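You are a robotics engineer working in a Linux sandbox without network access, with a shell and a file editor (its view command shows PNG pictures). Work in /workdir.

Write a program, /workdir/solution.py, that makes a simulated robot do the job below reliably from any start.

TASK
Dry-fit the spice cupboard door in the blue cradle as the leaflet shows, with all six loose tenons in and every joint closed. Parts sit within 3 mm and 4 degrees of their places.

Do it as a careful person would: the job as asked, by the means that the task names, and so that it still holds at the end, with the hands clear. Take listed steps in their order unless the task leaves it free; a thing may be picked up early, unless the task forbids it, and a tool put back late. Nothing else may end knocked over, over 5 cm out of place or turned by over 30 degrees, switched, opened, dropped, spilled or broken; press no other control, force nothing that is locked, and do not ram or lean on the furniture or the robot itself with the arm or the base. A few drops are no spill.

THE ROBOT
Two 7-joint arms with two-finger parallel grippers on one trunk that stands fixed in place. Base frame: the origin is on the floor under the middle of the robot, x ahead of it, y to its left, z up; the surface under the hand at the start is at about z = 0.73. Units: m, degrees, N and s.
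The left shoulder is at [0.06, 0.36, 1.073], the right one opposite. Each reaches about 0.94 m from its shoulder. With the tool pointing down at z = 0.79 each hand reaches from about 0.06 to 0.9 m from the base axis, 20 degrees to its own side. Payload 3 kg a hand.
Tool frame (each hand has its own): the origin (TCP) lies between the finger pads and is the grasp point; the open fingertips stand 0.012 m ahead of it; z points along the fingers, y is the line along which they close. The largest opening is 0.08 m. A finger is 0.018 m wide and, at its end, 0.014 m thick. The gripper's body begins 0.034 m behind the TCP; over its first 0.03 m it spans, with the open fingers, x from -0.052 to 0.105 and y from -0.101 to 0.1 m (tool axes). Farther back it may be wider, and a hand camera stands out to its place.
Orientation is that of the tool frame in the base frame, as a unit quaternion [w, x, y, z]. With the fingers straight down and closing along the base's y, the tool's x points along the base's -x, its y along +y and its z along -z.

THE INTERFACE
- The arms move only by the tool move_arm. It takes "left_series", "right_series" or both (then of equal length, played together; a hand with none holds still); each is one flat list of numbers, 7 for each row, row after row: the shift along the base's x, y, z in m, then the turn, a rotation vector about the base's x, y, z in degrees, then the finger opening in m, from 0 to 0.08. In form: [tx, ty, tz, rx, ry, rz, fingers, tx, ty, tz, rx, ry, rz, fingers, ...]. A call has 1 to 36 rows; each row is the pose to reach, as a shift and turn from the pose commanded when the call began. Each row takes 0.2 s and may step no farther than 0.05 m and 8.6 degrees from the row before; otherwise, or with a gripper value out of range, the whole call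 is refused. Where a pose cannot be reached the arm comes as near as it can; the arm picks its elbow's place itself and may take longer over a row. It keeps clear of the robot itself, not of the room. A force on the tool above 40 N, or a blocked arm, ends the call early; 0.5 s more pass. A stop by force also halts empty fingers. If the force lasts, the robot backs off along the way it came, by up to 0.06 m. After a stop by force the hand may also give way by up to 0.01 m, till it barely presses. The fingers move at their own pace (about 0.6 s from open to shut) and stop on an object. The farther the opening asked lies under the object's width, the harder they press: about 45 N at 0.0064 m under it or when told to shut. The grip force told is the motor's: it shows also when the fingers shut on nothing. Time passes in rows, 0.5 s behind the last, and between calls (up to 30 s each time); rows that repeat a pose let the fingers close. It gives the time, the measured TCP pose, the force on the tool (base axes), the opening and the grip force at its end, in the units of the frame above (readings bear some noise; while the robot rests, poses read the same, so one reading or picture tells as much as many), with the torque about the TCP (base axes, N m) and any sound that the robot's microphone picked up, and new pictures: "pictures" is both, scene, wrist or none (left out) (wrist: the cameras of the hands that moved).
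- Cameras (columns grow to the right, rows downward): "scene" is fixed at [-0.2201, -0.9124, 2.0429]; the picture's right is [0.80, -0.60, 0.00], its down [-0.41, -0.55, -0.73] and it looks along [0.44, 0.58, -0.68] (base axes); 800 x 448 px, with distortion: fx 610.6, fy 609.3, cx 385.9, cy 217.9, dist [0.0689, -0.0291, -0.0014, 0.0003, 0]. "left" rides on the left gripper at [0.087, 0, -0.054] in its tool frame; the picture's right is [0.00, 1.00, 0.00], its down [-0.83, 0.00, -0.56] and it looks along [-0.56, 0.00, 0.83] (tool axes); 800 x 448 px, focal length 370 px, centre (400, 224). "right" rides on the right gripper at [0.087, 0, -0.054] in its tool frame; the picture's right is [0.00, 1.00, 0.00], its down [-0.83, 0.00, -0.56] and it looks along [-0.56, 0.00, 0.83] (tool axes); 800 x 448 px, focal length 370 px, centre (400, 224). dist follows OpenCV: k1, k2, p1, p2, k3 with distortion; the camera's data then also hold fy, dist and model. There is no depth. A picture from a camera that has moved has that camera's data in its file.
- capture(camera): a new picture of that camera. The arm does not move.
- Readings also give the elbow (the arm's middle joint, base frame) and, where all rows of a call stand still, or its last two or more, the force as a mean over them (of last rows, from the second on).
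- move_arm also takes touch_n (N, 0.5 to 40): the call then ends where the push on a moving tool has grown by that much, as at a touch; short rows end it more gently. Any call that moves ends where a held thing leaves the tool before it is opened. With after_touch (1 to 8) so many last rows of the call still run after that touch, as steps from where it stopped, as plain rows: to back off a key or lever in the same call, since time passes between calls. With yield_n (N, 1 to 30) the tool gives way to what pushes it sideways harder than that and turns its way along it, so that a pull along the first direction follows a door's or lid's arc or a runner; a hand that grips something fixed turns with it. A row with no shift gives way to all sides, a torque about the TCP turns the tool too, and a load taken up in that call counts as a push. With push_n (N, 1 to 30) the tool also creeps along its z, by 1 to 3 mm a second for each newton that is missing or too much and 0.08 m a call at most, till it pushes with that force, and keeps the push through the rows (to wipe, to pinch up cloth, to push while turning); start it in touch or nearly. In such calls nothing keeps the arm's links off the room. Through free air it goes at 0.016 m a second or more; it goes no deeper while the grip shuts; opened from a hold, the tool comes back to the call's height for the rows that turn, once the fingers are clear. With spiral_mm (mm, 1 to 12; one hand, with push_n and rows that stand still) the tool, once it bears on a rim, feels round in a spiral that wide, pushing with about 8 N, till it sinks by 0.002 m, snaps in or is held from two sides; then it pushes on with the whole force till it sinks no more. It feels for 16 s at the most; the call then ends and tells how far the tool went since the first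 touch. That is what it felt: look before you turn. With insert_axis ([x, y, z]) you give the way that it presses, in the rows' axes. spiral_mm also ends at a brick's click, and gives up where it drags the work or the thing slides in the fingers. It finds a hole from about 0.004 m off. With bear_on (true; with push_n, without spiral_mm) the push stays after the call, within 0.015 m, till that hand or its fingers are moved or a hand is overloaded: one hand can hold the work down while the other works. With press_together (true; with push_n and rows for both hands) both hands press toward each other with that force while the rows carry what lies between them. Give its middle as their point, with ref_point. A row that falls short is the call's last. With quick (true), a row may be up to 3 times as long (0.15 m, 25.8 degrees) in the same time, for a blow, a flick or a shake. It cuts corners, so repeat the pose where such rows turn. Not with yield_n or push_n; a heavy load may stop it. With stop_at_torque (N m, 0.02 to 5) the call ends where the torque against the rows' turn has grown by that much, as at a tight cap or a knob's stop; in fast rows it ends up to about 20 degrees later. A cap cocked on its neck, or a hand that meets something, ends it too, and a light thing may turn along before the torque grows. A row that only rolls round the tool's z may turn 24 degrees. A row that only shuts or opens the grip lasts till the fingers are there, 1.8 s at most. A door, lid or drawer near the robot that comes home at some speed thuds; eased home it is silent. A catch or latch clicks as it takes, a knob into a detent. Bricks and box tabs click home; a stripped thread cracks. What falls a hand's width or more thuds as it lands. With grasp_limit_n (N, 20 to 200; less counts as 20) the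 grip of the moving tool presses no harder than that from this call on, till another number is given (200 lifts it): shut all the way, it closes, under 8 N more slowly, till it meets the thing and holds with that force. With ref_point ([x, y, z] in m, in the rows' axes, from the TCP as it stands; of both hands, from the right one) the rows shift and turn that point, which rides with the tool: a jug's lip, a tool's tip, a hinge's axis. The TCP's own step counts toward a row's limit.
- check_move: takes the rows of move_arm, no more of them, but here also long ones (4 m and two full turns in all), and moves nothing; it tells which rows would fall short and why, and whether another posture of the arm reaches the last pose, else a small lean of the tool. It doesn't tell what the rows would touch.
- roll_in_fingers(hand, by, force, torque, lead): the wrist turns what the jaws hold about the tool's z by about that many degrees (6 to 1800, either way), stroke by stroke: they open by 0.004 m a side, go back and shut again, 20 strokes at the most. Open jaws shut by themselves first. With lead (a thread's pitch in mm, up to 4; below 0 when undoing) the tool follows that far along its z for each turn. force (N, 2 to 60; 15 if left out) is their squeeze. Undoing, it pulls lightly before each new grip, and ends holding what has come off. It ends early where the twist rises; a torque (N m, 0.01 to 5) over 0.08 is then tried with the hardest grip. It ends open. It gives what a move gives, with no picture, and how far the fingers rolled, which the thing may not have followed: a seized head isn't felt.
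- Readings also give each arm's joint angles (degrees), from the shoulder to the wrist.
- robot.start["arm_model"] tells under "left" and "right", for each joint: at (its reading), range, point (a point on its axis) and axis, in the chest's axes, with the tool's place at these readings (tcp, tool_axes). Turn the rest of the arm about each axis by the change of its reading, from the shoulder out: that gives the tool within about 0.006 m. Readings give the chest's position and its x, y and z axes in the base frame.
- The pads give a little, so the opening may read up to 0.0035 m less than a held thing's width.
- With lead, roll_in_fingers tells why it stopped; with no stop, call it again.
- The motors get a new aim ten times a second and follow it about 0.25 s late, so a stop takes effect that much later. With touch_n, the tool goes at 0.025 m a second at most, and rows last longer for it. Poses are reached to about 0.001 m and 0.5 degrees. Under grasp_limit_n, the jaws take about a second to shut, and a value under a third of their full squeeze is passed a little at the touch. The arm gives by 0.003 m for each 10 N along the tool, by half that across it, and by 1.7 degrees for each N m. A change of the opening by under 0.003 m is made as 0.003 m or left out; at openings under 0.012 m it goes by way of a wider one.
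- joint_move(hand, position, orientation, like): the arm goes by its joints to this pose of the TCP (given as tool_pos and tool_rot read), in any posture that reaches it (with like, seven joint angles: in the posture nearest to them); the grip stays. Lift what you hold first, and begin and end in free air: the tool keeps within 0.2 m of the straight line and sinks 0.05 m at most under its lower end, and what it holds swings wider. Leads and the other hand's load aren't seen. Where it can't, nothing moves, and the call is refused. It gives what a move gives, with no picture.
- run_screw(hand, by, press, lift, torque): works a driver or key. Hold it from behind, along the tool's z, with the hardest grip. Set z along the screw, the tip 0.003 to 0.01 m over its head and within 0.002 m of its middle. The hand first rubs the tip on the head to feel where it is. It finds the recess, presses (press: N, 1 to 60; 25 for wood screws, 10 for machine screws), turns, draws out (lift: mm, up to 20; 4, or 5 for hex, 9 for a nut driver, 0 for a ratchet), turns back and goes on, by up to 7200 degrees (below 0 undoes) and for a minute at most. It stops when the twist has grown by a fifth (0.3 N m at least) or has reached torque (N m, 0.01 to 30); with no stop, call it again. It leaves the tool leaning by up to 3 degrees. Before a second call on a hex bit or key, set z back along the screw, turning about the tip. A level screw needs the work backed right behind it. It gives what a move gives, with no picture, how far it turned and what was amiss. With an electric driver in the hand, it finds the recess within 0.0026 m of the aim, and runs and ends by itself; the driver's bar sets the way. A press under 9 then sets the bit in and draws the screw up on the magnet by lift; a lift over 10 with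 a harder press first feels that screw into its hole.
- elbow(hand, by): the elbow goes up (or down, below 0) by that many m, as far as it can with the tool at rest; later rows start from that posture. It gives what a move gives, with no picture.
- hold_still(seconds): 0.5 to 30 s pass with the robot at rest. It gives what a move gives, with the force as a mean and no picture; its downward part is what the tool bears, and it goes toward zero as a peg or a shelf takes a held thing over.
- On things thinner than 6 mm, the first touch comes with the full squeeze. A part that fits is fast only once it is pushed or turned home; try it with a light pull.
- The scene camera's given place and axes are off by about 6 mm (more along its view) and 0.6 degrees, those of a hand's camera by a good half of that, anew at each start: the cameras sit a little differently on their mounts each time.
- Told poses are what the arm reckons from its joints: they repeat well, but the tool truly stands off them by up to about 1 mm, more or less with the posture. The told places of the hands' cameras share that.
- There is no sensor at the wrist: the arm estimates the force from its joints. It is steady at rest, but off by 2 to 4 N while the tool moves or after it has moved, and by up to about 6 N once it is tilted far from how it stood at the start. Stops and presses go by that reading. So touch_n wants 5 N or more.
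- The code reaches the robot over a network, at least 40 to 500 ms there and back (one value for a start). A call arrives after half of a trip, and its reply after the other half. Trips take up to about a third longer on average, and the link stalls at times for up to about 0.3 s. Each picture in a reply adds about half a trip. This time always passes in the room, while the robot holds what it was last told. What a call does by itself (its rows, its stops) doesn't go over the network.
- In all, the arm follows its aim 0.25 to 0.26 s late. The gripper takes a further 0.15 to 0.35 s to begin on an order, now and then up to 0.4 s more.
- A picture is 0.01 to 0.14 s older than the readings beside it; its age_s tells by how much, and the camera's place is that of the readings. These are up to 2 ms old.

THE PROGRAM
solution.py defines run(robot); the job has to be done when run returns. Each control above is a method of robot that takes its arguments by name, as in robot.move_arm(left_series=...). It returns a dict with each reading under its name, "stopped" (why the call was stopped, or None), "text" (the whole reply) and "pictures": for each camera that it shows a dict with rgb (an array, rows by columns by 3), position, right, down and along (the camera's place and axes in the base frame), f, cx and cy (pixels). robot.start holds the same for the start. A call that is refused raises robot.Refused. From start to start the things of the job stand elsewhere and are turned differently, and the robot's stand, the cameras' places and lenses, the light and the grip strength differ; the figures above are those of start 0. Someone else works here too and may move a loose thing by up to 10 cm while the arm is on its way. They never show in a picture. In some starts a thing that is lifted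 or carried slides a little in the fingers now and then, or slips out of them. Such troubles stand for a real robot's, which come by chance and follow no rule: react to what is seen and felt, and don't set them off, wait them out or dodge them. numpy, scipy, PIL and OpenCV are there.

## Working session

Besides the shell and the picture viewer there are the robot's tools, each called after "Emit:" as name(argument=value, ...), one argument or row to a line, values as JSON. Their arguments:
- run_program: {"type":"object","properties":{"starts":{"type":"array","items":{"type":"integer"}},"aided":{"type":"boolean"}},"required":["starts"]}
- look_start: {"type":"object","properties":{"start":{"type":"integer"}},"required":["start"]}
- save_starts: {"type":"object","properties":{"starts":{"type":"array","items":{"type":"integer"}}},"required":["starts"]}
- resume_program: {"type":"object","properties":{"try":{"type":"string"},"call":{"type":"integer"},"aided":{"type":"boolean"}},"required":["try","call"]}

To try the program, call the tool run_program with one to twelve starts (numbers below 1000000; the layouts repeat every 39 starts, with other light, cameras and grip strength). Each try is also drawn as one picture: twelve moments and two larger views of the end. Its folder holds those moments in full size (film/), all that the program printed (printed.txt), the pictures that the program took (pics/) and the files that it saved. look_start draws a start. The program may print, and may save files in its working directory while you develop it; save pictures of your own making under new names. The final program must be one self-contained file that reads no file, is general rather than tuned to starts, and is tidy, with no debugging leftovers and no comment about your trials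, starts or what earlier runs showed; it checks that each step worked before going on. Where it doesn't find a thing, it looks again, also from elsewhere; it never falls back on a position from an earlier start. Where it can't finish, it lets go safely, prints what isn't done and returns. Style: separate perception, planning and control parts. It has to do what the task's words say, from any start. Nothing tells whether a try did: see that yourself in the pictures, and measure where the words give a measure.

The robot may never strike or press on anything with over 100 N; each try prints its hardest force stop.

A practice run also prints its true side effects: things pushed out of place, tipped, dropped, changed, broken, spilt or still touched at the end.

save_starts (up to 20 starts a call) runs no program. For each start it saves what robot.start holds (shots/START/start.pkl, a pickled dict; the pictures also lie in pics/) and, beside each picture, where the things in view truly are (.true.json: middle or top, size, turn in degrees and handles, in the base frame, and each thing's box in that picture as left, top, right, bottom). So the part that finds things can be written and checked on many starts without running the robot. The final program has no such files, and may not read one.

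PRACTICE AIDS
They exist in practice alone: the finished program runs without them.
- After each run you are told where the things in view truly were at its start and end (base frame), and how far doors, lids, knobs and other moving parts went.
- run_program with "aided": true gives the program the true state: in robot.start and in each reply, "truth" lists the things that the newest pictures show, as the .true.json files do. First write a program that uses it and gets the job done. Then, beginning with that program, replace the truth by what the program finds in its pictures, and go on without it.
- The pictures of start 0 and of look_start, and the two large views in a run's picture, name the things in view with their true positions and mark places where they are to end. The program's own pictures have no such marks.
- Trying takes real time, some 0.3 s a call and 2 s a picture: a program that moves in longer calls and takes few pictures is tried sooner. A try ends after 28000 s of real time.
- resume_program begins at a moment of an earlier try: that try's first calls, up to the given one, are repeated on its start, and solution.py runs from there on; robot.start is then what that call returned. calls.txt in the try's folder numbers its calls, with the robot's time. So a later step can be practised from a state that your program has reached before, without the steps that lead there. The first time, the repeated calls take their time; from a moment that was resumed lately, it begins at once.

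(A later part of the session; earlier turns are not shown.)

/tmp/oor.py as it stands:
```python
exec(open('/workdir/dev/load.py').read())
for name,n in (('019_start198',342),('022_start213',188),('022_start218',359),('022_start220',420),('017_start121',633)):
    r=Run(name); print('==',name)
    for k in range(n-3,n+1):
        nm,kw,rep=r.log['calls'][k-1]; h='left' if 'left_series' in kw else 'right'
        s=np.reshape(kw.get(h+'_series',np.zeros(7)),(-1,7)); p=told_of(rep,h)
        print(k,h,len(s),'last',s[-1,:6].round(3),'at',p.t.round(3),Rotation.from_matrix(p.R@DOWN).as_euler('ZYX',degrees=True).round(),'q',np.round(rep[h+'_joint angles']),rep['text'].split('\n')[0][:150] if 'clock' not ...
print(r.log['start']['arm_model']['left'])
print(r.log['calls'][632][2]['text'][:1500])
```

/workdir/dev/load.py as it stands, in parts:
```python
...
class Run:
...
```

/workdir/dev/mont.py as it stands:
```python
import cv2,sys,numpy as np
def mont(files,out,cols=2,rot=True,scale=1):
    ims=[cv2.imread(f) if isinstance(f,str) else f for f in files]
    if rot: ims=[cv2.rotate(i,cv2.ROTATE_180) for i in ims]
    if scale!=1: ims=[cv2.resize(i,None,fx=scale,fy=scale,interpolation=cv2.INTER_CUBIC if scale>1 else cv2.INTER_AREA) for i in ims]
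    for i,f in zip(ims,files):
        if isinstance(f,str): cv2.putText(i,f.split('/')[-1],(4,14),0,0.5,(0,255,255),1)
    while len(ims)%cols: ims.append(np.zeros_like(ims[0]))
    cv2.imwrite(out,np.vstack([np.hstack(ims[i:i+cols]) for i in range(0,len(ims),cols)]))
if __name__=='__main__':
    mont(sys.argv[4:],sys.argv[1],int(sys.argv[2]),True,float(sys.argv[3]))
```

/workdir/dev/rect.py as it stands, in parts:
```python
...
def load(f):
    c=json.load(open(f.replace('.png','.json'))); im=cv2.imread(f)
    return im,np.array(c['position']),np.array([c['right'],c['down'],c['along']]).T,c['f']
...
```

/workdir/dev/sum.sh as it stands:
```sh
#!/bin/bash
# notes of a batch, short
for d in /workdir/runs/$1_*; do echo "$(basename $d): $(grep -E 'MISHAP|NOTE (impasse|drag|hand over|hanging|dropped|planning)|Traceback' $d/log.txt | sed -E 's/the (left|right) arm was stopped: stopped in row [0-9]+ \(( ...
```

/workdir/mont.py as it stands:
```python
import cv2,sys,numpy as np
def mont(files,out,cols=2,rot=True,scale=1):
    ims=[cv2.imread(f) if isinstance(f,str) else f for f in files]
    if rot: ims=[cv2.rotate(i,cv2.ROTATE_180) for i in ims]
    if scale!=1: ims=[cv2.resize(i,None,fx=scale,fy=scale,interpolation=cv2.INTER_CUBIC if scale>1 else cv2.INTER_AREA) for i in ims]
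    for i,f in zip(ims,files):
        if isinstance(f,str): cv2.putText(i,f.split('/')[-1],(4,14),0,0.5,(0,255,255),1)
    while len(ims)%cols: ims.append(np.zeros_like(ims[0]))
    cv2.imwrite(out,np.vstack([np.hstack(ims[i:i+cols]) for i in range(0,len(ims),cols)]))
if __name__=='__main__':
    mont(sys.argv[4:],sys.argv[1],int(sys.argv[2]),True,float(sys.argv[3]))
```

Emit:
run_program(
  starts=[389,390,391,393,394,396,397,398,399,401,402,403],
)

```text
start 389: the program ran to its end; ended at 831 s after 472 calls; force stops 0; side effects: none; picture: runs/043_start389/film.png
truly, at the start (base frame, m): grooved stile middle [0.545, 0.11, 0.765], turned -90.0 degrees; grooved stile middle [0.615, 0.11, 0.765], turned -90.0 degrees; end rail middle [0.788, 0.405, 0.801], turned -39.0 degrees; twin groove rail middle [0.559, 0.472, 0.801], turned 118.0 degrees; end rail middle [0.68, 0.462, 0.801], turned -90.0 degrees; painted door panel middle [0.722, -0.18, 0.812], turned -90.0 degrees; painted door panel middle [0.782, -0.18, 0.812], turned -90.0 degrees; loose tenon middle [0.555, -0.135, 0.763], turned -90.0 degrees; loose tenon middle [0.555, -0.182, 0.763], turned -90.0 degrees; loose tenon middle [0.555, -0.229, 0.763], turned -90.0 degrees; loose tenon middle [0.61, -0.135, 0.763], turned -90.0 degrees; loose tenon middle [0.61, -0.182, 0.763], turned -90.0 degrees; loose tenon middle [0.61, -0.229, 0.763], turned -90.0 degrees; door kit board middle [0.675, 0.11, 0.75], turned -90.0 degrees; door cradle middle [0.735, 0.11, 0.757], turned -90.0 degrees; cross screwdriver middle [0.93, -0.201, 0.831], turned -90.0 degrees
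truly, at the end (base frame, m): grooved stile middle [0.735, 0.11, 0.773], turned -90.0 degrees; grooved stile middle [0.735, 0.11, 0.943], turned -90.0 degrees; end rail middle [0.735, 0.251, 0.858], turned -90.0 degrees; twin groove rail middle [0.735, 0.11, 0.858], turned 90.0 degrees; end rail middle [0.735, -0.031, 0.858], turned 90.0 degrees; painted door panel middle [0.735, 0.18, 0.857], turned -90.0 degrees; painted door panel middle [0.735, 0.04, 0.857], turned -90.0 degrees
truly, parts that move: way bar (green end pushed in: it drives in; red: o slides from -5 (shut) to 5 (open) mm: 5 at the start, 5 to 5 on the way, 5 at the end; electric cross screwdriver shaft turns from 0 (shut) to 360 (open) degrees: 0 at the start, 0 to 0 on the way, 0 at the end
The door is dry-fitted in the cradle.

start 390: the program ran to its end; ended at 937 s after 513 calls; force stops 0; side effects: none; picture: runs/043_start390/film.png
truly, at the start (base frame, m): grooved stile middle [0.495, 0.06, 0.765], turned -90.0 degrees; grooved stile middle [0.565, 0.06, 0.765], turned -90.0 degrees; end rail middle [0.439, 0.0, 0.801], turned -150.0 degrees; twin groove rail middle [0.513, 0.421, 0.801], turned -59.0 degrees; end rail middle [0.793, 0.17, 0.801], turned 50.0 degrees; painted door panel middle [0.672, -0.23, 0.812], turned -90.0 degrees; painted door panel middle [0.732, -0.23, 0.812], turned -90.0 degrees; loose tenon middle [0.505, -0.185, 0.763], turned -90.0 degrees; loose tenon middle [0.505, -0.232, 0.763], turned -90.0 degrees; loose tenon middle [0.505, -0.279, 0.763], turned -90.0 degrees; loose tenon middle [0.56, -0.185, 0.763], turned -90.0 degrees; loose tenon middle [0.56, -0.232, 0.763], turned -90.0 degrees; loose tenon middle [0.56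, -0.279, 0.763], turned -90.0 degrees; door cradle middle [0.685, 0.06, 0.757], turned -90.0 degrees; cross screwdriver middle [0.88, -0.251, 0.831], turned -90.0 degrees; electric cross screwdriver middle [0.879, -0.167, 0.889], turned -90.0 degrees
truly, at the end (base frame, m): grooved stile middle [0.685, 0.06, 0.773], turned -90.0 degrees; grooved stile middle [0.685, 0.06, 0.943], turned -90.0 degrees; end rail middle [0.685, -0.081, 0.858], turned 90.0 degrees; twin groove rail middle [0.685, 0.06, 0.858], turned -90.0 degrees; end rail middle [0.685, 0.201, 0.858], turned -90.0 degrees; painted door panel middle [0.685, 0.13, 0.857], turned -90.0 degrees; painted door panel middle [0.685, -0.01, 0.857], turned -90.0 degrees
truly, parts that move: way bar (green end pushed in: it drives in; red: o slides from -5 (shut) to 5 (open) mm: 5 at the start, 5 to 5 on the way, 5 at the end; electric cross screwdriver shaft turns from 0 (shut) to 360 (open) degrees: 0 at the start, 0 to 0 on the way, 0 at the end
Trying anew: the left arm was stopped: stopped in row 15 (left hand): the held thing left the tool; the commanded pose is now the measured one.
Trying anew: the left arm was stopped: stopped in row 5 (left hand): the held thing left the tool; the commanded pose is now the measured one.
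The door is dry-fitted in the cradle.

start 391: the program ran to its end; ended at 945 s after 464 calls; force stops 0; side effects: none; picture: runs/043_start391/film.png
truly, at the start (base frame, m): grooved stile middle [0.545, 0.06, 0.765], turned -90.0 degrees; grooved stile middle [0.615, 0.06, 0.765], turned -90.0 degrees; end rail middle [0.805, 0.325, 0.801], turned 63.0 degrees; twin groove rail middle [0.813, 0.192, 0.801], turned -82.0 degrees; end rail middle [0.501, 0.093, 0.801], turned -59.0 degrees; painted door panel middle [0.722, -0.23, 0.812], turned -90.0 degrees; painted door panel middle [0.782, -0.23, 0.812], turned -90.0 degrees; loose tenon middle [0.555, -0.185, 0.763], turned -90.0 degrees; loose tenon middle [0.555, -0.232, 0.763], turned -90.0 degrees; loose tenon middle [0.555, -0.279, 0.763], turned -90.0 degrees; loose tenon middle [0.61, -0.185, 0.763], turned -90.0 degrees; loose tenon middle [0.61, -0.232, 0.763], turned -90.0 degrees; loose tenon middle [0.61, -0.279, 0.763], turned -90.0 degrees; door kit board middle [0.675, 0.06, 0.75], turned -90.0 degrees; door cradle middle [0.735, 0.06, 0.757], turned -90.0 degrees
truly, at the end (base frame, m): grooved stile middle [0.735, 0.061, 0.773], turned -90.0 degrees; grooved stile middle [0.735, 0.061, 0.943], turned -90.0 degrees; end rail middle [0.736, 0.202, 0.858], turned -90.0 degrees; twin groove rail middle [0.735, 0.061, 0.858], turned -91.0 degrees; end rail middle [0.735, -0.08, 0.858], turned 90.0 degrees; painted door panel middle [0.736, 0.132, 0.857], turned -90.0 degrees; painted door panel middle [0.735, -0.01, 0.857], turned -90.0 degrees
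truly, parts that move: way bar (green end pushed in: it drives in; red: o slides from -5 (shut) to 5 (open) mm: 5 at the start, 5 to 5 on the way, 5 at the end; electric cross screwdriver shaft turns from 0 (shut) to 360 (open) degrees: 0 at the start, 0 to 0 on the way, 0 at the end
The door is dry-fitted in the cradle.

start 393: the program ran to its end; ended at 805 s after 421 calls; force stops 0; side effects: none; picture: runs/043_start393/film.png
truly, at the start (base frame, m): grooved stile middle [0.445, 0.16, 0.765], turned -90.0 degrees; grooved stile middle [0.515, 0.16, 0.765], turned -90.0 degrees; end rail middle [0.563, 0.518, 0.801], turned -111.0 degrees; twin groove rail middle [0.412, 0.399, 0.801], turned 130.0 degrees; end rail middle [0.747, 0.259, 0.801], turned -66.0 degrees; painted door panel middle [0.622, -0.13, 0.812], turned -90.0 degrees; painted door panel middle [0.682, -0.13, 0.812], turned -90.0 degrees; loose tenon middle [0.455, -0.085, 0.763], turned -90.0 degrees; loose tenon middle [0.455, -0.132, 0.763], turned -90.0 degrees; loose tenon middle [0.455, -0.179, 0.763], turned -90.0 degrees; loose tenon middle [0.51, -0.085, 0.763], turned -90.0 degrees; loose tenon middle [0.51, -0.132, 0.763], turned -90.0 degrees; loose tenon middle [0.51, -0.179, 0.763], turned -90.0 degrees; electric cross screwdriver middle [0.829, -0.067, 0.889], turned -90.0 degrees; cross screwdriver middle [0.83, -0.151, 0.831], turned -90.0 degrees; way bar (green end pushed in: it drives in; red: o middle [0.824, -0.067, 0.838], slid to 0.005 (shut -0.005, open 0.005)
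truly, at the end (base frame, m): grooved stile middle [0.635, 0.16, 0.773], turned -90.0 degrees; grooved stile middle [0.635, 0.16, 0.943], turned -90.0 degrees; end rail middle [0.636, 0.019, 0.858], turned 90.0 degrees; twin groove rail middle [0.635, 0.16, 0.858], turned 90.0 degrees; end rail middle [0.635, 0.302, 0.858], turned -91.0 degrees; painted door panel middle [0.635, 0.23, 0.857], turned -90.0 degrees; painted door panel middle [0.635, 0.089, 0.857], turned -90.0 degrees
truly, parts that move: way bar (green end pushed in: it drives in; red: o slides from -5 (shut) to 5 (open) mm: 5 at the start, 5 to 5 on the way, 5 at the end; electric cross screwdriver shaft turns from 0 (shut) to 360 (open) degrees: 0 at the start, 0 to 0 on the way, 0 at the end
The door is dry-fitted in the cradle.

start 394: the program ran to its end; ended at 1180 s after 590 calls; force stops 0; side effects: none; picture: runs/043_start394/film.png
truly, at the start (base frame, m): grooved stile middle [0.545, 0.11, 0.765], turned -90.0 degrees; grooved stile middle [0.615, 0.11, 0.765], turned -90.0 degrees; end rail middle [0.753, 0.461, 0.801], turned -34.0 degrees; twin groove rail middle [0.546, 0.335, 0.801], turned 103.0 degrees; end rail middle [0.792, 0.358, 0.801], turned -56.0 degrees; painted door panel middle [0.722, -0.18, 0.812], turned -90.0 degrees; painted door panel middle [0.782, -0.18, 0.812], turned -90.0 degrees; loose tenon middle [0.555, -0.135, 0.763], turned -90.0 degrees; loose tenon middle [0.555, -0.182, 0.763], turned -90.0 degrees; loose tenon middle [0.555, -0.229, 0.763], turned -90.0 degrees; loose tenon middle [0.61, -0.135, 0.763], turned -90.0 degrees; loose tenon middle [0.61, -0.182, 0.763], turned -90.0 degrees; loose tenon middle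 [0.61, -0.229, 0.763], turned -90.0 degrees; door kit board middle [0.675, 0.11, 0.75], turned -90.0 degrees; door cradle middle [0.735, 0.11, 0.757], turned -90.0 degrees; cross screwdriver middle [0.93, -0.201, 0.831], turned -90.0 degrees
truly, at the end (base frame, m): grooved stile middle [0.735, 0.11, 0.773], turned -90.0 degrees; grooved stile middle [0.735, 0.11, 0.943], turned 90.0 degrees; end rail middle [0.735, -0.031, 0.858], turned 89.0 degrees; twin groove rail middle [0.735, 0.11, 0.858], turned 90.0 degrees; end rail middle [0.735, 0.251, 0.858], turned -90.0 degrees; painted door panel middle [0.735, 0.181, 0.857], turned -90.0 degrees; painted door panel middle [0.735, 0.04, 0.857], turned -90.0 degrees
truly, parts that move: way bar (green end pushed in: it drives in; red: o slides from -5 (shut) to 5 (open) mm: 5 at the start, 5 to 5 on the way, 5 at the end; electric cross screwdriver shaft turns from 0 (shut) to 360 (open) degrees: 0 at the start, 0 to 0 on the way, 0 at the end
Trying anew: the right arm was stopped: stopped in row 5 (right hand): the held thing left the tool; the commanded pose is now the measured one.
Trying anew: the left arm was stopped: stopped in row 4 (left hand): the held thing left the tool; the commanded pose is now the measured one.
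Trying anew: the top stile's grooves aren't as they seemed from afar.
Trying anew: the top stile's grooves aren't as they seemed from afar.
The door is dry-fitted in the cradle.

start 396: the program ran to its end; ended at 834 s after 442 calls; force stops 0; side effects: none; picture: runs/043_start396/film.png
truly, at the start (base frame, m): grooved stile middle [0.437, -0.112, 0.761], turned 92.0 degrees; grooved stile middle [0.565, 0.06, 0.765], turned -90.0 degrees; end rail middle [0.463, 0.101, 0.801], turned -14.0 degrees; twin groove rail middle [0.5, 0.243, 0.801], turned -144.0 degrees; end rail middle [0.44, 0.252, 0.801], turned -77.0 degrees; painted door panel middle [0.672, -0.23, 0.812], turned -90.0 degrees; painted door panel middle [0.732, -0.23, 0.812], turned -90.0 degrees; loose tenon middle [0.505, -0.185, 0.763], turned -90.0 degrees; loose tenon middle [0.505, -0.232, 0.763], turned -90.0 degrees; loose tenon middle [0.505, -0.279, 0.763], turned -90.0 degrees; loose tenon middle [0.56, -0.185, 0.763], turned -90.0 degrees; loose tenon middle [0.56, -0.232, 0.763], turned -90.0 degrees; loose tenon middle [0.56, -0.279, 0.763], turned -90.0 degrees; door kit board middle [0.625, 0.06, 0.75], turned -90.0 degrees; door cradle middle [0.685, 0.06, 0.757], turned -90.0 degrees; cross screwdriver middle [0.88, -0.251, 0.831], turned -90.0 degrees
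truly, at the end (base frame, m): grooved stile middle [0.685, 0.06, 0.773], turned 90.0 degrees; grooved stile middle [0.685, 0.06, 0.943], turned -90.0 degrees; end rail middle [0.685, 0.201, 0.858], turned -90.0 degrees; twin groove rail middle [0.685, 0.059, 0.858], turned 90.0 degrees; end rail middle [0.685, -0.082, 0.858], turned 90.0 degrees; painted door panel middle [0.685, 0.131, 0.857], turned -90.0 degrees; painted door panel middle [0.685, -0.011, 0.857], turned -90.0 degrees
truly, parts that move: way bar (green end pushed in: it drives in; red: o slides from -5 (shut) to 5 (open) mm: 5 at the start, 5 to 5 on the way, 5 at the end; electric cross screwdriver shaft turns from 0 (shut) to 360 (open) degrees: 0 at the start, 0 to 0 on the way, 0 at the end
The door is dry-fitted in the cradle.

start 397: the program ran to its end; ended at 840 s after 465 calls; force stops 0; side effects: none; picture: runs/043_start397/film.png
truly, at the start (base frame, m): grooved stile middle [0.545, 0.06, 0.765], turned -90.0 degrees; grooved stile middle [0.615, 0.06, 0.765], turned -90.0 degrees; end rail middle [0.508, 0.386, 0.801], turned -31.0 degrees; twin groove rail middle [0.658, 0.168, 0.801], turned -91.0 degrees; end rail middle [0.77, 0.287, 0.801], turned -116.0 degrees; painted door panel middle [0.722, -0.23, 0.812], turned -90.0 degrees; painted door panel middle [0.782, -0.23, 0.812], turned -90.0 degrees; loose tenon middle [0.555, -0.185, 0.763], turned -90.0 degrees; loose tenon middle [0.555, -0.232, 0.763], turned -90.0 degrees; loose tenon middle [0.555, -0.279, 0.763], turned -90.0 degrees; loose tenon middle [0.61, -0.185, 0.763], turned -90.0 degrees; loose tenon middle [0.61, -0.232, 0.763], turned -90.0 degrees; loose tenon middle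 [0.61, -0.279, 0.763], turned -90.0 degrees; door kit board middle [0.675, 0.06, 0.75], turned -90.0 degrees; door cradle middle [0.735, 0.06, 0.757], turned -90.0 degrees; cross screwdriver middle [0.93, -0.251, 0.831], turned -90.0 degrees
truly, at the end (base frame, m): grooved stile middle [0.735, 0.059, 0.773], turned -90.0 degrees; grooved stile middle [0.735, 0.059, 0.943], turned -90.0 degrees; end rail middle [0.735, -0.082, 0.858], turned 90.0 degrees; twin groove rail middle [0.735, 0.059, 0.858], turned -90.0 degrees; end rail middle [0.735, 0.201, 0.858], turned -90.0 degrees; painted door panel middle [0.735, 0.13, 0.857], turned -90.0 degrees; painted door panel middle [0.735, -0.011, 0.857], turned -90.0 degrees
truly, parts that move: way bar (green end pushed in: it drives in; red: o slides from -5 (shut) to 5 (open) mm: 5 at the start, 5 to 5 on the way, 5 at the end; electric cross screwdriver shaft turns from 0 (shut) to 360 (open) degrees: 0 at the start, 0 to 0 on the way, 0 at the end
The door is dry-fitted in the cradle.

start 398: the program ran to its end; ended at 916 s after 441 calls; force stops 0; side effects: none; picture: runs/043_start398/film.png
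truly, at the start (base frame, m): grooved stile middle [0.445, 0.01, 0.765], turned -90.0 degrees; grooved stile middle [0.515, 0.01, 0.765], turned -90.0 degrees; end rail middle [0.386, 0.26, 0.801], turned -76.0 degrees; twin groove rail middle [0.624, 0.381, 0.801], turned -148.0 degrees; end rail middle [0.734, 0.116, 0.801], turned -176.0 degrees; painted door panel middle [0.622, -0.28, 0.812], turned -90.0 degrees; painted door panel middle [0.682, -0.28, 0.812], turned -90.0 degrees; loose tenon middle [0.455, -0.235, 0.763], turned -90.0 degrees; loose tenon middle [0.455, -0.282, 0.763], turned -90.0 degrees; loose tenon middle [0.455, -0.329, 0.763], turned -90.0 degrees; loose tenon middle [0.51, -0.235, 0.763], turned -90.0 degrees; loose tenon middle [0.51, -0.282, 0.763], turned -90.0 degrees; loose tenon middle [0.51, -0.329, 0.763], turned -90.0 degrees; electric cross screwdriver middle [0.829, -0.217, 0.889], turned -90.0 degrees; cross screwdriver middle [0.83, -0.301, 0.831], turned -90.0 degrees; way bar (green end pushed in: it drives in; red: o middle [0.824, -0.217, 0.838], slid to 0.005 (shut -0.005, open 0.005)
truly, at the end (base frame, m): grooved stile middle [0.636, 0.01, 0.773], turned -90.0 degrees; grooved stile middle [0.635, 0.011, 0.943], turned -90.0 degrees; end rail middle [0.636, -0.13, 0.858], turned 90.0 degrees; twin groove rail middle [0.636, 0.01, 0.858], turned 90.0 degrees; end rail middle [0.636, 0.152, 0.858], turned -90.0 degrees; painted door panel middle [0.636, 0.081, 0.857], turned -90.0 degrees; painted door panel middle [0.636, -0.06, 0.857], turned -90.0 degrees
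truly, parts that move: way bar (green end pushed in: it drives in; red: o slides from -5 (shut) to 5 (open) mm: 5 at the start, 5 to 5 on the way, 5 at the end; electric cross screwdriver shaft turns from 0 (shut) to 360 (open) degrees: 0 at the start, 0 to 0 on the way, 0 at the end
The door is dry-fitted in the cradle.

start 399: the program ran to its end; ended at 877 s after 436 calls; force stops 0; side effects: none; picture: runs/043_start399/film.png
truly, at the start (base frame, m): grooved stile middle [0.787, 0.125, 0.761], turned -96.0 degrees; grooved stile middle [0.565, 0.06, 0.765], turned -90.0 degrees; end rail middle [0.724, 0.37, 0.801], turned 52.0 degrees; twin groove rail middle [0.456, 0.334, 0.801], turned -74.0 degrees; end rail middle [0.461, 0.248, 0.801], turned 20.0 degrees; painted door panel middle [0.672, -0.23, 0.812], turned -90.0 degrees; painted door panel middle [0.732, -0.23, 0.812], turned -90.0 degrees; loose tenon middle [0.505, -0.185, 0.763], turned -90.0 degrees; loose tenon middle [0.505, -0.232, 0.763], turned -90.0 degrees; loose tenon middle [0.505, -0.279, 0.763], turned -90.0 degrees; loose tenon middle [0.56, -0.185, 0.763], turned -90.0 degrees; loose tenon middle [0.56, -0.232, 0.763], turned -90.0 degrees; loose tenon middle [0.56, -0.279, 0.763], turned -90.0 degrees; door cradle middle [0.685, 0.06, 0.757], turned -90.0 degrees; door kit board middle [0.625, 0.06, 0.75], turned -90.0 degrees; cross screwdriver middle [0.88, -0.251, 0.831], turned -90.0 degrees
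truly, at the end (base frame, m): grooved stile middle [0.685, 0.06, 0.773], turned -90.0 degrees; grooved stile middle [0.685, 0.06, 0.943], turned -90.0 degrees; end rail middle [0.686, 0.201, 0.858], turned -90.0 degrees; twin groove rail middle [0.685, 0.06, 0.858], turned -90.0 degrees; end rail middle [0.685, -0.081, 0.858], turned 90.0 degrees; painted door panel middle [0.685, 0.13, 0.857], turned -90.0 degrees; painted door panel middle [0.685, -0.01, 0.857], turned -90.0 degrees
truly, parts that move: way bar (green end pushed in: it drives in; red: o slides from -5 (shut) to 5 (open) mm: 5 at the start, 5 to 5 on the way, 5 at the end; electric cross screwdriver shaft turns from 0 (shut) to 360 (open) degrees: 0 at the start, 0 to 0 on the way, 0 at the end
The door is dry-fitted in the cradle.

start 401: the program ran to its end; ended at 811 s after 466 calls; force stops 0; side effects: none; picture: runs/043_start401/film.png
truly, at the start (base frame, m): grooved stile middle [0.496, -0.135, 0.761], turned -90.0 degrees; grooved stile middle [0.615, -0.04, 0.765], turned -90.0 degrees; end rail middle [0.562, 0.03, 0.801], turned 135.0 degrees; twin groove rail middle [0.505, 0.24, 0.801], turned -21.0 degrees; end rail middle [0.811, 0.172, 0.801], turned 0.0 degrees; painted door panel middle [0.722, -0.33, 0.812], turned -90.0 degrees; painted door panel middle [0.782, -0.33, 0.812], turned -90.0 degrees; loose tenon middle [0.555, -0.285, 0.763], turned -90.0 degrees; loose tenon middle [0.555, -0.332, 0.763], turned -90.0 degrees; loose tenon middle [0.555, -0.379, 0.763], turned -90.0 degrees; loose tenon middle [0.61, -0.285, 0.763], turned -90.0 degrees; loose tenon middle [0.61, -0.332, 0.763], turned -90.0 degrees; loose tenon middle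 [0.61, -0.379, 0.763], turned -90.0 degrees; door kit board middle [0.675, -0.04, 0.75], turned -90.0 degrees
truly, at the end (base frame, m): grooved stile middle [0.735, -0.039, 0.773], turned -90.0 degrees; grooved stile middle [0.735, -0.039, 0.943], turned -90.0 degrees; end rail middle [0.735, -0.18, 0.858], turned 90.0 degrees; twin groove rail middle [0.735, -0.039, 0.858], turned -90.0 degrees; end rail middle [0.735, 0.102, 0.858], turned -90.0 degrees; painted door panel middle [0.735, 0.031, 0.857], turned -90.0 degrees; painted door panel middle [0.735, -0.109, 0.857], turned -90.0 degrees
truly, parts that move: way bar (green end pushed in: it drives in; red: o slides from -5 (shut) to 5 (open) mm: 5 at the start, 5 to 5 on the way, 5 at the end
The door is dry-fitted in the cradle.

start 402: the program ran to its end; ended at 1116 s after 706 calls; force stops 0; side effects: none; picture: runs/043_start402/film.png
truly, at the start (base frame, m): grooved stile middle [0.545, 0.01, 0.765], turned -90.0 degrees; grooved stile middle [0.615, 0.01, 0.765], turned -90.0 degrees; end rail middle [0.517, 0.264, 0.801], turned 87.0 degrees; twin groove rail middle [0.822, 0.213, 0.801], turned 2.0 degrees; end rail middle [0.725, 0.347, 0.801], turned 8.0 degrees; painted door panel middle [0.722, -0.28, 0.812], turned -90.0 degrees; painted door panel middle [0.782, -0.28, 0.812], turned -90.0 degrees; loose tenon middle [0.555, -0.235, 0.763], turned -90.0 degrees; loose tenon middle [0.555, -0.282, 0.763], turned -90.0 degrees; loose tenon middle [0.555, -0.329, 0.763], turned -90.0 degrees; loose tenon middle [0.61, -0.235, 0.763], turned -90.0 degrees; loose tenon middle [0.61, -0.282, 0.763], turned -90.0 degrees; loose tenon middle [0.61, -0.329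, 0.763], turned -90.0 degrees; door cradle middle [0.735, 0.01, 0.757], turned -90.0 degrees; door kit board middle [0.675, 0.01, 0.75], turned -90.0 degrees; cross screwdriver middle [0.93, -0.301, 0.831], turned -90.0 degrees
truly, at the end (base frame, m): grooved stile middle [0.735, 0.01, 0.773], turned -90.0 degrees; grooved stile middle [0.735, 0.01, 0.943], turned -90.0 degrees; end rail middle [0.735, -0.131, 0.858], turned 90.0 degrees; twin groove rail middle [0.735, 0.01, 0.858], turned -90.0 degrees; end rail middle [0.735, 0.152, 0.858], turned -90.0 degrees; painted door panel middle [0.735, -0.06, 0.857], turned -90.0 degrees; painted door panel middle [0.735, 0.08, 0.857], turned -90.0 degrees
truly, parts that move: way bar (green end pushed in: it drives in; red: o slides from -5 (shut) to 5 (open) mm: 5 at the start, 5 to 5 on the way, 5 at the end; electric cross screwdriver shaft turns from 0 (shut) to 360 (open) degrees: 0 at the start, 0 to 0 on the way, 0 at the end
Trying anew: the panel has shifted too far in the fingers.
Trying anew: the panel doesn't go into its place.
Trying anew: the panel doesn't go into its place.
Trying anew: the panel doesn't go into its place.
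Trying anew: the panel doesn't go into its place.
Trying anew: the panel doesn't go into its place.
The door is dry-fitted in the cradle.

start 403: the program ran to its end; ended at 817 s after 425 calls; force stops 0; side effects: none; picture: runs/043_start403/film.png
truly, at the start (base frame, m): grooved stile middle [0.27, -0.116, 0.752], turned 89.0 degrees; grooved stile middle [0.415, 0.06, 0.765], turned -90.0 degrees; end rail middle [0.312, 0.369, 0.801], turned -95.0 degrees; twin groove rail middle [0.445, 0.424, 0.801], turned -161.0 degrees; end rail middle [0.344, 0.005, 0.801], turned 74.0 degrees; painted door panel middle [0.522, -0.23, 0.812], turned -90.0 degrees; painted door panel middle [0.582, -0.23, 0.812], turned -90.0 degrees; loose tenon middle [0.355, -0.185, 0.763], turned -90.0 degrees; loose tenon middle [0.355, -0.232, 0.763], turned -90.0 degrees; loose tenon middle [0.355, -0.279, 0.763], turned -90.0 degrees; loose tenon middle [0.41, -0.185, 0.763], turned -90.0 degrees; loose tenon middle [0.41, -0.232, 0.763], turned -90.0 degrees; loose tenon middle [0.41, -0.279, 0.763], turned -90.0 degrees; door leaflet middle [0.787, 0.159, 0.863], turned -90.0 degrees; cross screwdriver middle [0.73, -0.251, 0.831], turned -90.0 degrees; door cradle middle [0.535, 0.06, 0.757], turned -90.0 degrees
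truly, at the end (base frame, m): grooved stile middle [0.536, 0.059, 0.773], turned 90.0 degrees; grooved stile middle [0.536, 0.059, 0.943], turned -90.0 degrees; end rail middle [0.536, 0.2, 0.858], turned -90.0 degrees; twin groove rail middle [0.536, 0.059, 0.858], turned 90.0 degrees; end rail middle [0.536, -0.082, 0.858], turned 90.0 degrees; painted door panel middle [0.536, 0.13, 0.857], turned -90.0 degrees; painted door panel middle [0.536, -0.011, 0.857], turned -90.0 degrees
truly, parts that move: way bar (green end pushed in: it drives in; red: o slides from -5 (shut) to 5 (open) mm: 5 at the start, 5 to 5 on the way, 5 at the end
The door is dry-fitted in the cradle.
```

```bash
cd /workdir; export OMP_NUM_THREADS=1 OPENBLAS_NUM_THREADS=1; dev/sum.sh 043; python3 dev/oor.py | grep ^043; awk '/=== panel/{f=1} f' runs/043_start402/log.txt | head -70 | cut -c1-210
```

```text
043_start389:  top tries 1
043_start390:  88 the held thing left the tool|114 hand over tenon to lower middle tenon|219 the held thing left the tool| top tries 1
043_start391:  top tries 1
043_start393:  top tries 1
043_start394: 375 the held thing left the tool|434 the held thing left the tool|456 hand over top stile to top stile|475 the top stile's grooves aren't as they seemed from afar|487 the top stile's grooves aren't as they seemed from afar|508 hand over top stile to top stile| top tries 1
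043_start396:  top tries 1
043_start397:  top tries 1
043_start398:  top tries 1
043_start399:  top tries 1
043_start401:  top tries 1
043_start402: 244 the panel has shifted too far in the fingers|282 the panel doesn't go into its place|317 the panel doesn't go into its place|352 the panel doesn't go into its place|387 the panel doesn't go into its place|422 the panel doesn't go into its place|643 hanging end|646 dropped True| top tries 1
043_start403:  top tries 1
232 === panel at [ -12.8 -290.    73. ] -> left panel [  0.   70.5 118. ] by right tool [ 90.9 -20.   -2.7] grasp [-25.   -0.   57.4] open 28/6/6 cost 5.0  clock 423.8 real 700
234 look r tcp[ -17.2 -314.7  174.7] arm[0.6 0.1 0.7] kit 853/0.86
        panel 80/0.93 at[ -12.8 -289.1   73. ] moved[ 0.9 -0.   0.  -0.4 -0.1 -0.1]
        low: panel(47,-290) 146/0.47
236    grip 0 gap 6.0 force 35.9
239 look r tcp[ -0.4  43.2 333.6] arm[ 0.5  0.  -0.6] kit 575/0.92
        bottom stile 41/0.68 at[ 0.1 -1.2 34.7] moved[-0.  -0.1 -0.   0.  -0.  -0. ]
241 look l tcp[-181.5  197.7  367.6] arm[ 0.2 -0.5 -0.1] kit 789/0.85
        SLID HELD panel 171/0.36 at[ -0.1  68.4 261.2] moved[ -0.5   0.  -15.5   0.1   0.6  -0.1]
243 look r tcp[ -0.7  43.6 328.2] arm[ 0.8 -0.1 -0.9] kit 578/0.94
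        bottom stile 31/0.74 at[ 0.1 -1.1 34.7] moved[ 0.  0.  0. -0. -0.  0.]
244 look l tcp[-181.5  197.6  367.2] arm[ 0.4 -0.6  0.2] kit 786/0.85
        SLID HELD panel 173/0.33 at[ -0.9  69.  261.3] moved[ -0.6   0.1 -10.1   0.1  -0.3  -0. ]
244 MISHAP the panel has shifted too far in the fingers
244 NOTE recover panel held [('l', array([-182.,  198.,  367.]), 40.0), ('r', array([ -1.,  44., 328.]), 5.2)] clock 445.2
245    grip 0 gap 5.2 force 36.8
246    grip 52 gap 52.0 force 0.0
251 look r tcp[  -9.7 -314.6  188.5] arm[ 0.5 -0.1  0.6] kit 877/0.84
253 look r tcp[  -9.6 -314.2  169.1] arm[ 0.3 -0.4  0.9] kit 906/0.84
254    push 17.5 -> 25.0 off [ 1.9 -1.1] F[1.0, -0.9, 12.9] at [  -9.9 -314.4]
255    push 31.0 -> 31.0 off [-0.1 -0.3] F[0.8, 0.2, -2.3] at [  -9.9 -314.4]
256 look r tcp[ -10.1 -314.7  171.4] arm[ 0.4 -0.2  0.8] kit 898/0.84
257    push 17.5 -> 24.6 off [ 1.6 -0.8] F[0.5, -1.2, 12.7] at [ -10.5 -314.3]
258    push 31.0 -> 30.3 off [ 0.1 -0.4] F[-0.3, 0.2, -2.0] at [ -10.5 -314.3]
259 look r tcp[ -10.4 -314.8  171.2] arm[ 0.4 -0.1  0.7] kit 893/0.84
260    push 17.5 -> 24.9 off [ 1.1 -0.2] F[0.8, -1.0, 13.3] at [  -9.3 -315. ]
261    push 31.0 -> 30.4 off [-0.2 -0.2] F[1.2, -0.5, -1.7] at [  -9.3 -315. ]
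262 look r tcp[  -9.4 -315.2  170.9] arm[ 0.4 -0.4  0.6] kit 908/0.83
263    push 17.5 -> 24.5 off [ 1.8 -0.9] F[-0.6, -2.0, 13.0] at [ -10.  -313.3]
264    push 31.0 -> 30.5 off [-0.2 -0. ] F[0.4, -0.6, -2.1] at [ -10.  -313.3]
265 look r tcp[ -10.3 -313.3  170.9] arm[ 0.5 -0.3  0.7] kit 896/0.83
266    push 17.5 -> 24.4 off [1.1 0.5] F[0.3, 0.9, 13.0] at [ -10.7 -315.3]
267    push 31.0 -> 30.7 off [ 0.1 -0.6] F[1.1, -0.6, -3.0] at [ -10.7 -315.3]
268 look r tcp[ -10.7 -315.7  171.1] arm[ 0.4 -0.2  0.6] kit 899/0.80
269    push 17.5 -> 24.6 off [ 1.3 -0.4] F[-0.9, -1.5, 11.9] at [  -8.6 -314.2]
270    push 31.0 -> 30.7 off [ 0.1 -0.4] F[1.4, -0.8, -1.7] at [  -8.6 -314.2]
271 look r tcp[  -8.6 -314.7  170.9] arm[ 0.5 -0.2  0.6] kit 906/0.83
272    push 17.5 -> 24.3 off [ 1.5 -0.9] F[-0.5, -1.7, 13.6] at [ -11.2 -313.5]
273    push 31.0 -> 31.3 off [-0.2  0.4] F[-0.1, -0.6, -3.2] at [ -11.2 -313.5]
274 look r tcp[ -11.3 -313.1  171.4] arm[ 0.5 -0.2  0.7] kit 877/0.83
275    push 17.5 -> 24.3 off [1.3 0.6] F[-0.8, 0.0, 12.9] at [  -9.6 -315.9]
276    push 31.0 -> 30.4 off [0.4 0.4] F[1.0, -0.1, -2.8] at [  -9.6 -315.9]
277 look r tcp[  -9.4 -315.6  170.7] arm[ 0.6 -0.1  0.6] kit 913/0.85
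278    push 17.5 -> 23.6 off [ 1.1 -1.9] F[0.7, -2.4, 10.8] at [  -9.1 -312.9]
279    push 31.0 -> 30.6 off [-0.2  0.3] F[-0.2, 0.5, -3.4] at [  -9.1 -312.9]
280 look r tcp[  -9.1 -312.5  171. ] arm[ 0.5 -0.3  0.5] kit 898/0.84
281    push 17.5 -> 24.1 off [1.2 0.1] F[0.1, 0.3, 13.3] at [ -11.7 -314.9]
282    push 31.0 -> 31.1 off [0.1 0.1] F[1.6, 0.6, -2.5] at [ -11.7 -314.9]
282 MISHAP the panel doesn't go into its place
282 NOTE recover panel held [('r', array([ -12., -315.,  171.]), 5.2)] clock 494.3
283    grip 0 gap 5.2 force 36.1
286 look r tcp[  -9.4 -314.9  188.7] arm[ 0.3 -0.2  0.8] kit 876/0.80
288 look r tcp[  -9.9 -314.3  169.3] arm[ 0.4 -0.   0.7] kit 904/0.84
289    push 17.5 -> 23.8 off [1.2 0.3] F[-2.0, 0.8, 10.9] at [  -9.9 -314.4]
290    push 31.0 -> 30.9 off [-0.   0.7] F[1.2, -0.2, -2.8] at [  -9.9 -314.4]
291 look r tcp[  -9.6 -313.7  171.3] arm[ 0.3 -0.4  0.4] kit 899/0.85
292    push 17.5 -> 24.0 off [ 1.2 -0.3] F[-0.2, 0.5, 12.4] at [ -10.5 -314.3]
293    push 31.0 -> 30.8 off [-0.3 -0.3] F[0.7, -1.3, -1.9] at [ -10.5 -314.3]
294 look r tcp[ -10.9 -314.6  171. ] arm[ 0.3 -0.4  0.6] kit 890/0.83
295    push 17.5 -> 24.2 off [1.1 0.1] F[-1.5, 0.9, 12.1] at [  -9.3 -315. ]
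296    push 31.0 -> 31.3 off [-0.3  0.2] F[1.0, 0.3, -2.0] at [  -9.3 -315. ]
297 look r tcp[  -9.8 -314.9  171.4] arm[ 0.6 -0.3  0.5] kit 902/0.84
298    push 17.5 -> 23.0 off [ 1.4 -1.7] F[0.0, -3.5, 9.3] at [ -10.  -313.3]
299    push 31.0 -> 31.1 off [-0.2 -0.1] F[-0.3, 0.7, -2.3] at [ -10.  -313.3]
300 look r tcp[ -10.2 -313.1  171.6] arm[ 0.5 -0.3  0.7] kit 878/0.82
301    push 17.5 -> 23.5 off [1.2 0.9] F[-0.8, 0.7, 10.9] at [ -10.7 -315.3]
302    push 31.0 -> 30.8 off [0.1 0.1] F[0.8, -1.7, -3.3] at [ -10.7 -315.3]
303 look r tcp[ -10.6 -314.9  171.4] arm[ 0.5 -0.5  0.7] kit 882/0.83
304    push 17.5 -> 23.2 off [ 1.5 -0. ] F[0.3, -0.3, 10.6] at [  -8.6 -314.2]
305    push 31.0 -> 30.9 off [-0.6  0.2] F[0.2, -0.4, -3.2] at [  -8.6 -314.2]
```

```bash
cd /workdir; export OMP_NUM_THREADS=1 OPENBLAS_NUM_THREADS=1; awk '$1>=422 && $1<=500 || (f && $1!~/^[0-9]+$/){print; f=1; next} {f=0}' runs/043_start402/log.txt | grep -v "push 31" | head -60 | cut -c1-190; cat > /tmp/p.py <<'E'
exec(open('/workdir/dev/load.py').read())
r=Run('043_start402')
ims=[cv2.imread(r.files[n]) for n in (234,241,244,243)]
cv2.imwrite('/workdir/v/t.png',np.vstack([np.hstack(ims[:2]),np.hstack(ims[2:])]))
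E
python3 /tmp/p.py
```

```text
422 MISHAP the panel doesn't go into its place
422 NOTE recover panel held [('r', array([ -12., -315.,  171.]), 5.2)] clock 660.1
423    grip 0 gap 5.2 force 35.9
426 look r tcp[  -9.7 -314.2  188.2] arm[ 0.6 -0.3  0.7] kit 871/0.83
428 look r tcp[ -10.2 -314.3  169.2] arm[ 0.5 -0.2  0.6] kit 897/0.84
429    push 17.5 -> 22.2 off [ 0.6 -0.2] F[0.2, -0.1, 9.0] at [  -9.9 -314.4]
431 look r tcp[  -9.5 -314.3  170.7] arm[ 0.6 -0.2  0.7] kit 900/0.84
432    push 17.5 -> 21.9 off [ 0.3 -0.2] F[-0.8, 0.5, 8.2] at [ -10.5 -314.3]
434 look r tcp[ -10.3 -314.3  171.2] arm[ 0.4 -0.3  0.6] kit 889/0.83
435    push 17.5 -> 22.1 off [0.9 0. ] F[-0.1, 1.1, 8.4] at [  -9.3 -315. ]
437 look r tcp[  -9.3 -315.   171.4] arm[ 0.4 -0.2  0.4] kit 903/0.85
438    push 17.5 -> 22.0 off [ 1.1 -0.9] F[-1.4, -0.9, 8.6] at [ -10.  -313.3]
440 look r tcp[ -10.  -313.   170.8] arm[ 0.3 -0.2  0.6] kit 892/0.83
441    push 17.5 -> 22.0 off [0.5 0.1] F[0.2, 0.1, 8.3] at [ -10.7 -315.3]
443 look r tcp[ -10.8 -315.2  171.3] arm[ 0.5 -0.4  0.6] kit 890/0.84
444    push 17.5 -> 21.8 off [ 0.6 -0.1] F[-1.3, -1.1, 7.0] at [  -8.6 -314.2]
446 look r tcp[  -8.6 -314.   171.5] arm[ 0.6 -0.3  0.7] kit 902/0.84
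447    push 17.5 -> 21.4 off [ 1.1 -0.9] F[1.1, -2.2, 6.9] at [ -11.2 -313.5]
448    push -3.0 -> 10.4 off [ 1.8 -7.8] F[0.6, -11.8, 23.0] at [ -11.2 -313.5]
449    push 9.9 -> 13.0 off [ 0.5 -2.6] F[1.3, -5.8, 2.8] at [ -11.2 -313.5]
450    grip 18 gap 18.4 force 0.1
452 look r tcp[ -10.8 -313.6  195.2] arm[ 0.5 -0.4  0.3] kit 853/0.86
        panel 98/0.96 at[ -10.  -288.8   73.1] moved[ 1.2 -0.   0.1 -0.  -0.  -0. ]
467 search 7 views 11s [('panel', [-10.0, -291.0, 74.0], 90, 0, '')] missing []
469 === panel at [  47.2 -289.3   73.3] -> left panel [  0.   70.5 118. ] by right tool [ 92.3 -30.1  -3.9] grasp [-25.   -0.   57.9] open 28/6/6 cost 9.1  clock 742.9 real 1185
471 look r tcp[  41.  -315.3  174.7] arm[ 0.8 -0.1  0.8] kit 603/0.78
        panel 103/0.96 at[  46.5 -289.4   73.2] moved[-0.1  0.7  0.  -0.2  0.  -0.4]
473    grip 0 gap 6.0 force 36.7
476 look r tcp[ -0.8  42.8 334.2] arm[ 0.9  0.1 -1.6] kit 376/0.95
478 look l tcp[-156.9  228.4  367.7] arm[ 0.2  0.1 -0.2] kit 648/0.88
        HELD panel 169/0.69 at[ -0.1  68.3 275.6] moved[ 0.4 -0.2 -1.2 -0.   0.4 -0.1]
480 look r tcp[ -0.6  43.6 314.2] arm[ 0.6  0.1 -1.7] kit 387/0.97
        bottom stile 2/0.00 at[ 0.1 -0.9 34.7] moved[ 0.  -0.1  0.   0.  -0.  -0. ]
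481 look l tcp[-156.9  228.4  367.7] arm[ 0.3  0.1 -0.2] kit 650/0.87
        HELD panel 162/0.67 at[ -0.5  70.2 256.5] moved[ 0.9  0.1 -0.6  0.2  0.5 -0.1]
482    push 126.5 -> 126.3 off [-0.5 -0.1] F[-0.1, 0.1, -0.7] at [-0.5 43.2]
484    push -3.0 -> 1.5 off [-0.3  0.5] F[2.1, 1.0, 5.6] at [-0.5 43.2]
485    push 1.0 -> 1.7 off [0.3 0.2] F[1.2, 1.0, 2.4] at [-0.5 43.2]
486    grip 18 gap 18.0 force 0.2
488    grip 0 gap 0.0 force 28.0
489    push -3.0 -> 1.2 off [0.1 0.4] F[-0.5, 1.3, 4.6] at [-0.6 44.9]
490    push 0.7 -> 1.3 off [0.2 0.4] F[0.0, 0.5, 1.0] at [-0.6 44.9]
491 PRESSED left panel proud 1.2
493 look r tcp[  0.4  43.9 230.2] arm[ 0.5 -0.5 -0.6] kit 510/0.91
        panel 18/1.00 at[ -0.5  71.4 118.1] moved[ 1.7  0.1  0.1 -0.  -0.   0.1]
        twin rail 204/0.99 at[  0.2  -1.7 120.3] moved[-0.5 -0.2  0.1  0.  -0.1 -1.6]
495 === panel at [ -10.3 -292.    74.3] -> right panel [  0.  -70.5 118. ] by right tool [90.2 -9.8 -0.1] grasp [ 0.   0.  56.4] open 28/6/6 cost 0.4  clock 786.0 real 1239
497 look r tcp[ -10.3 -292.1  174.9] arm[ 0.4 -0.1  1. ] kit 1071/0.80
        panel 116/0.98 at[  -9.9 -291.9   74.3] moved[ 0.1 -0.4  0.  -0.1 -0.  -0.2]
499    grip 0 gap 6.0 force 36.0
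```

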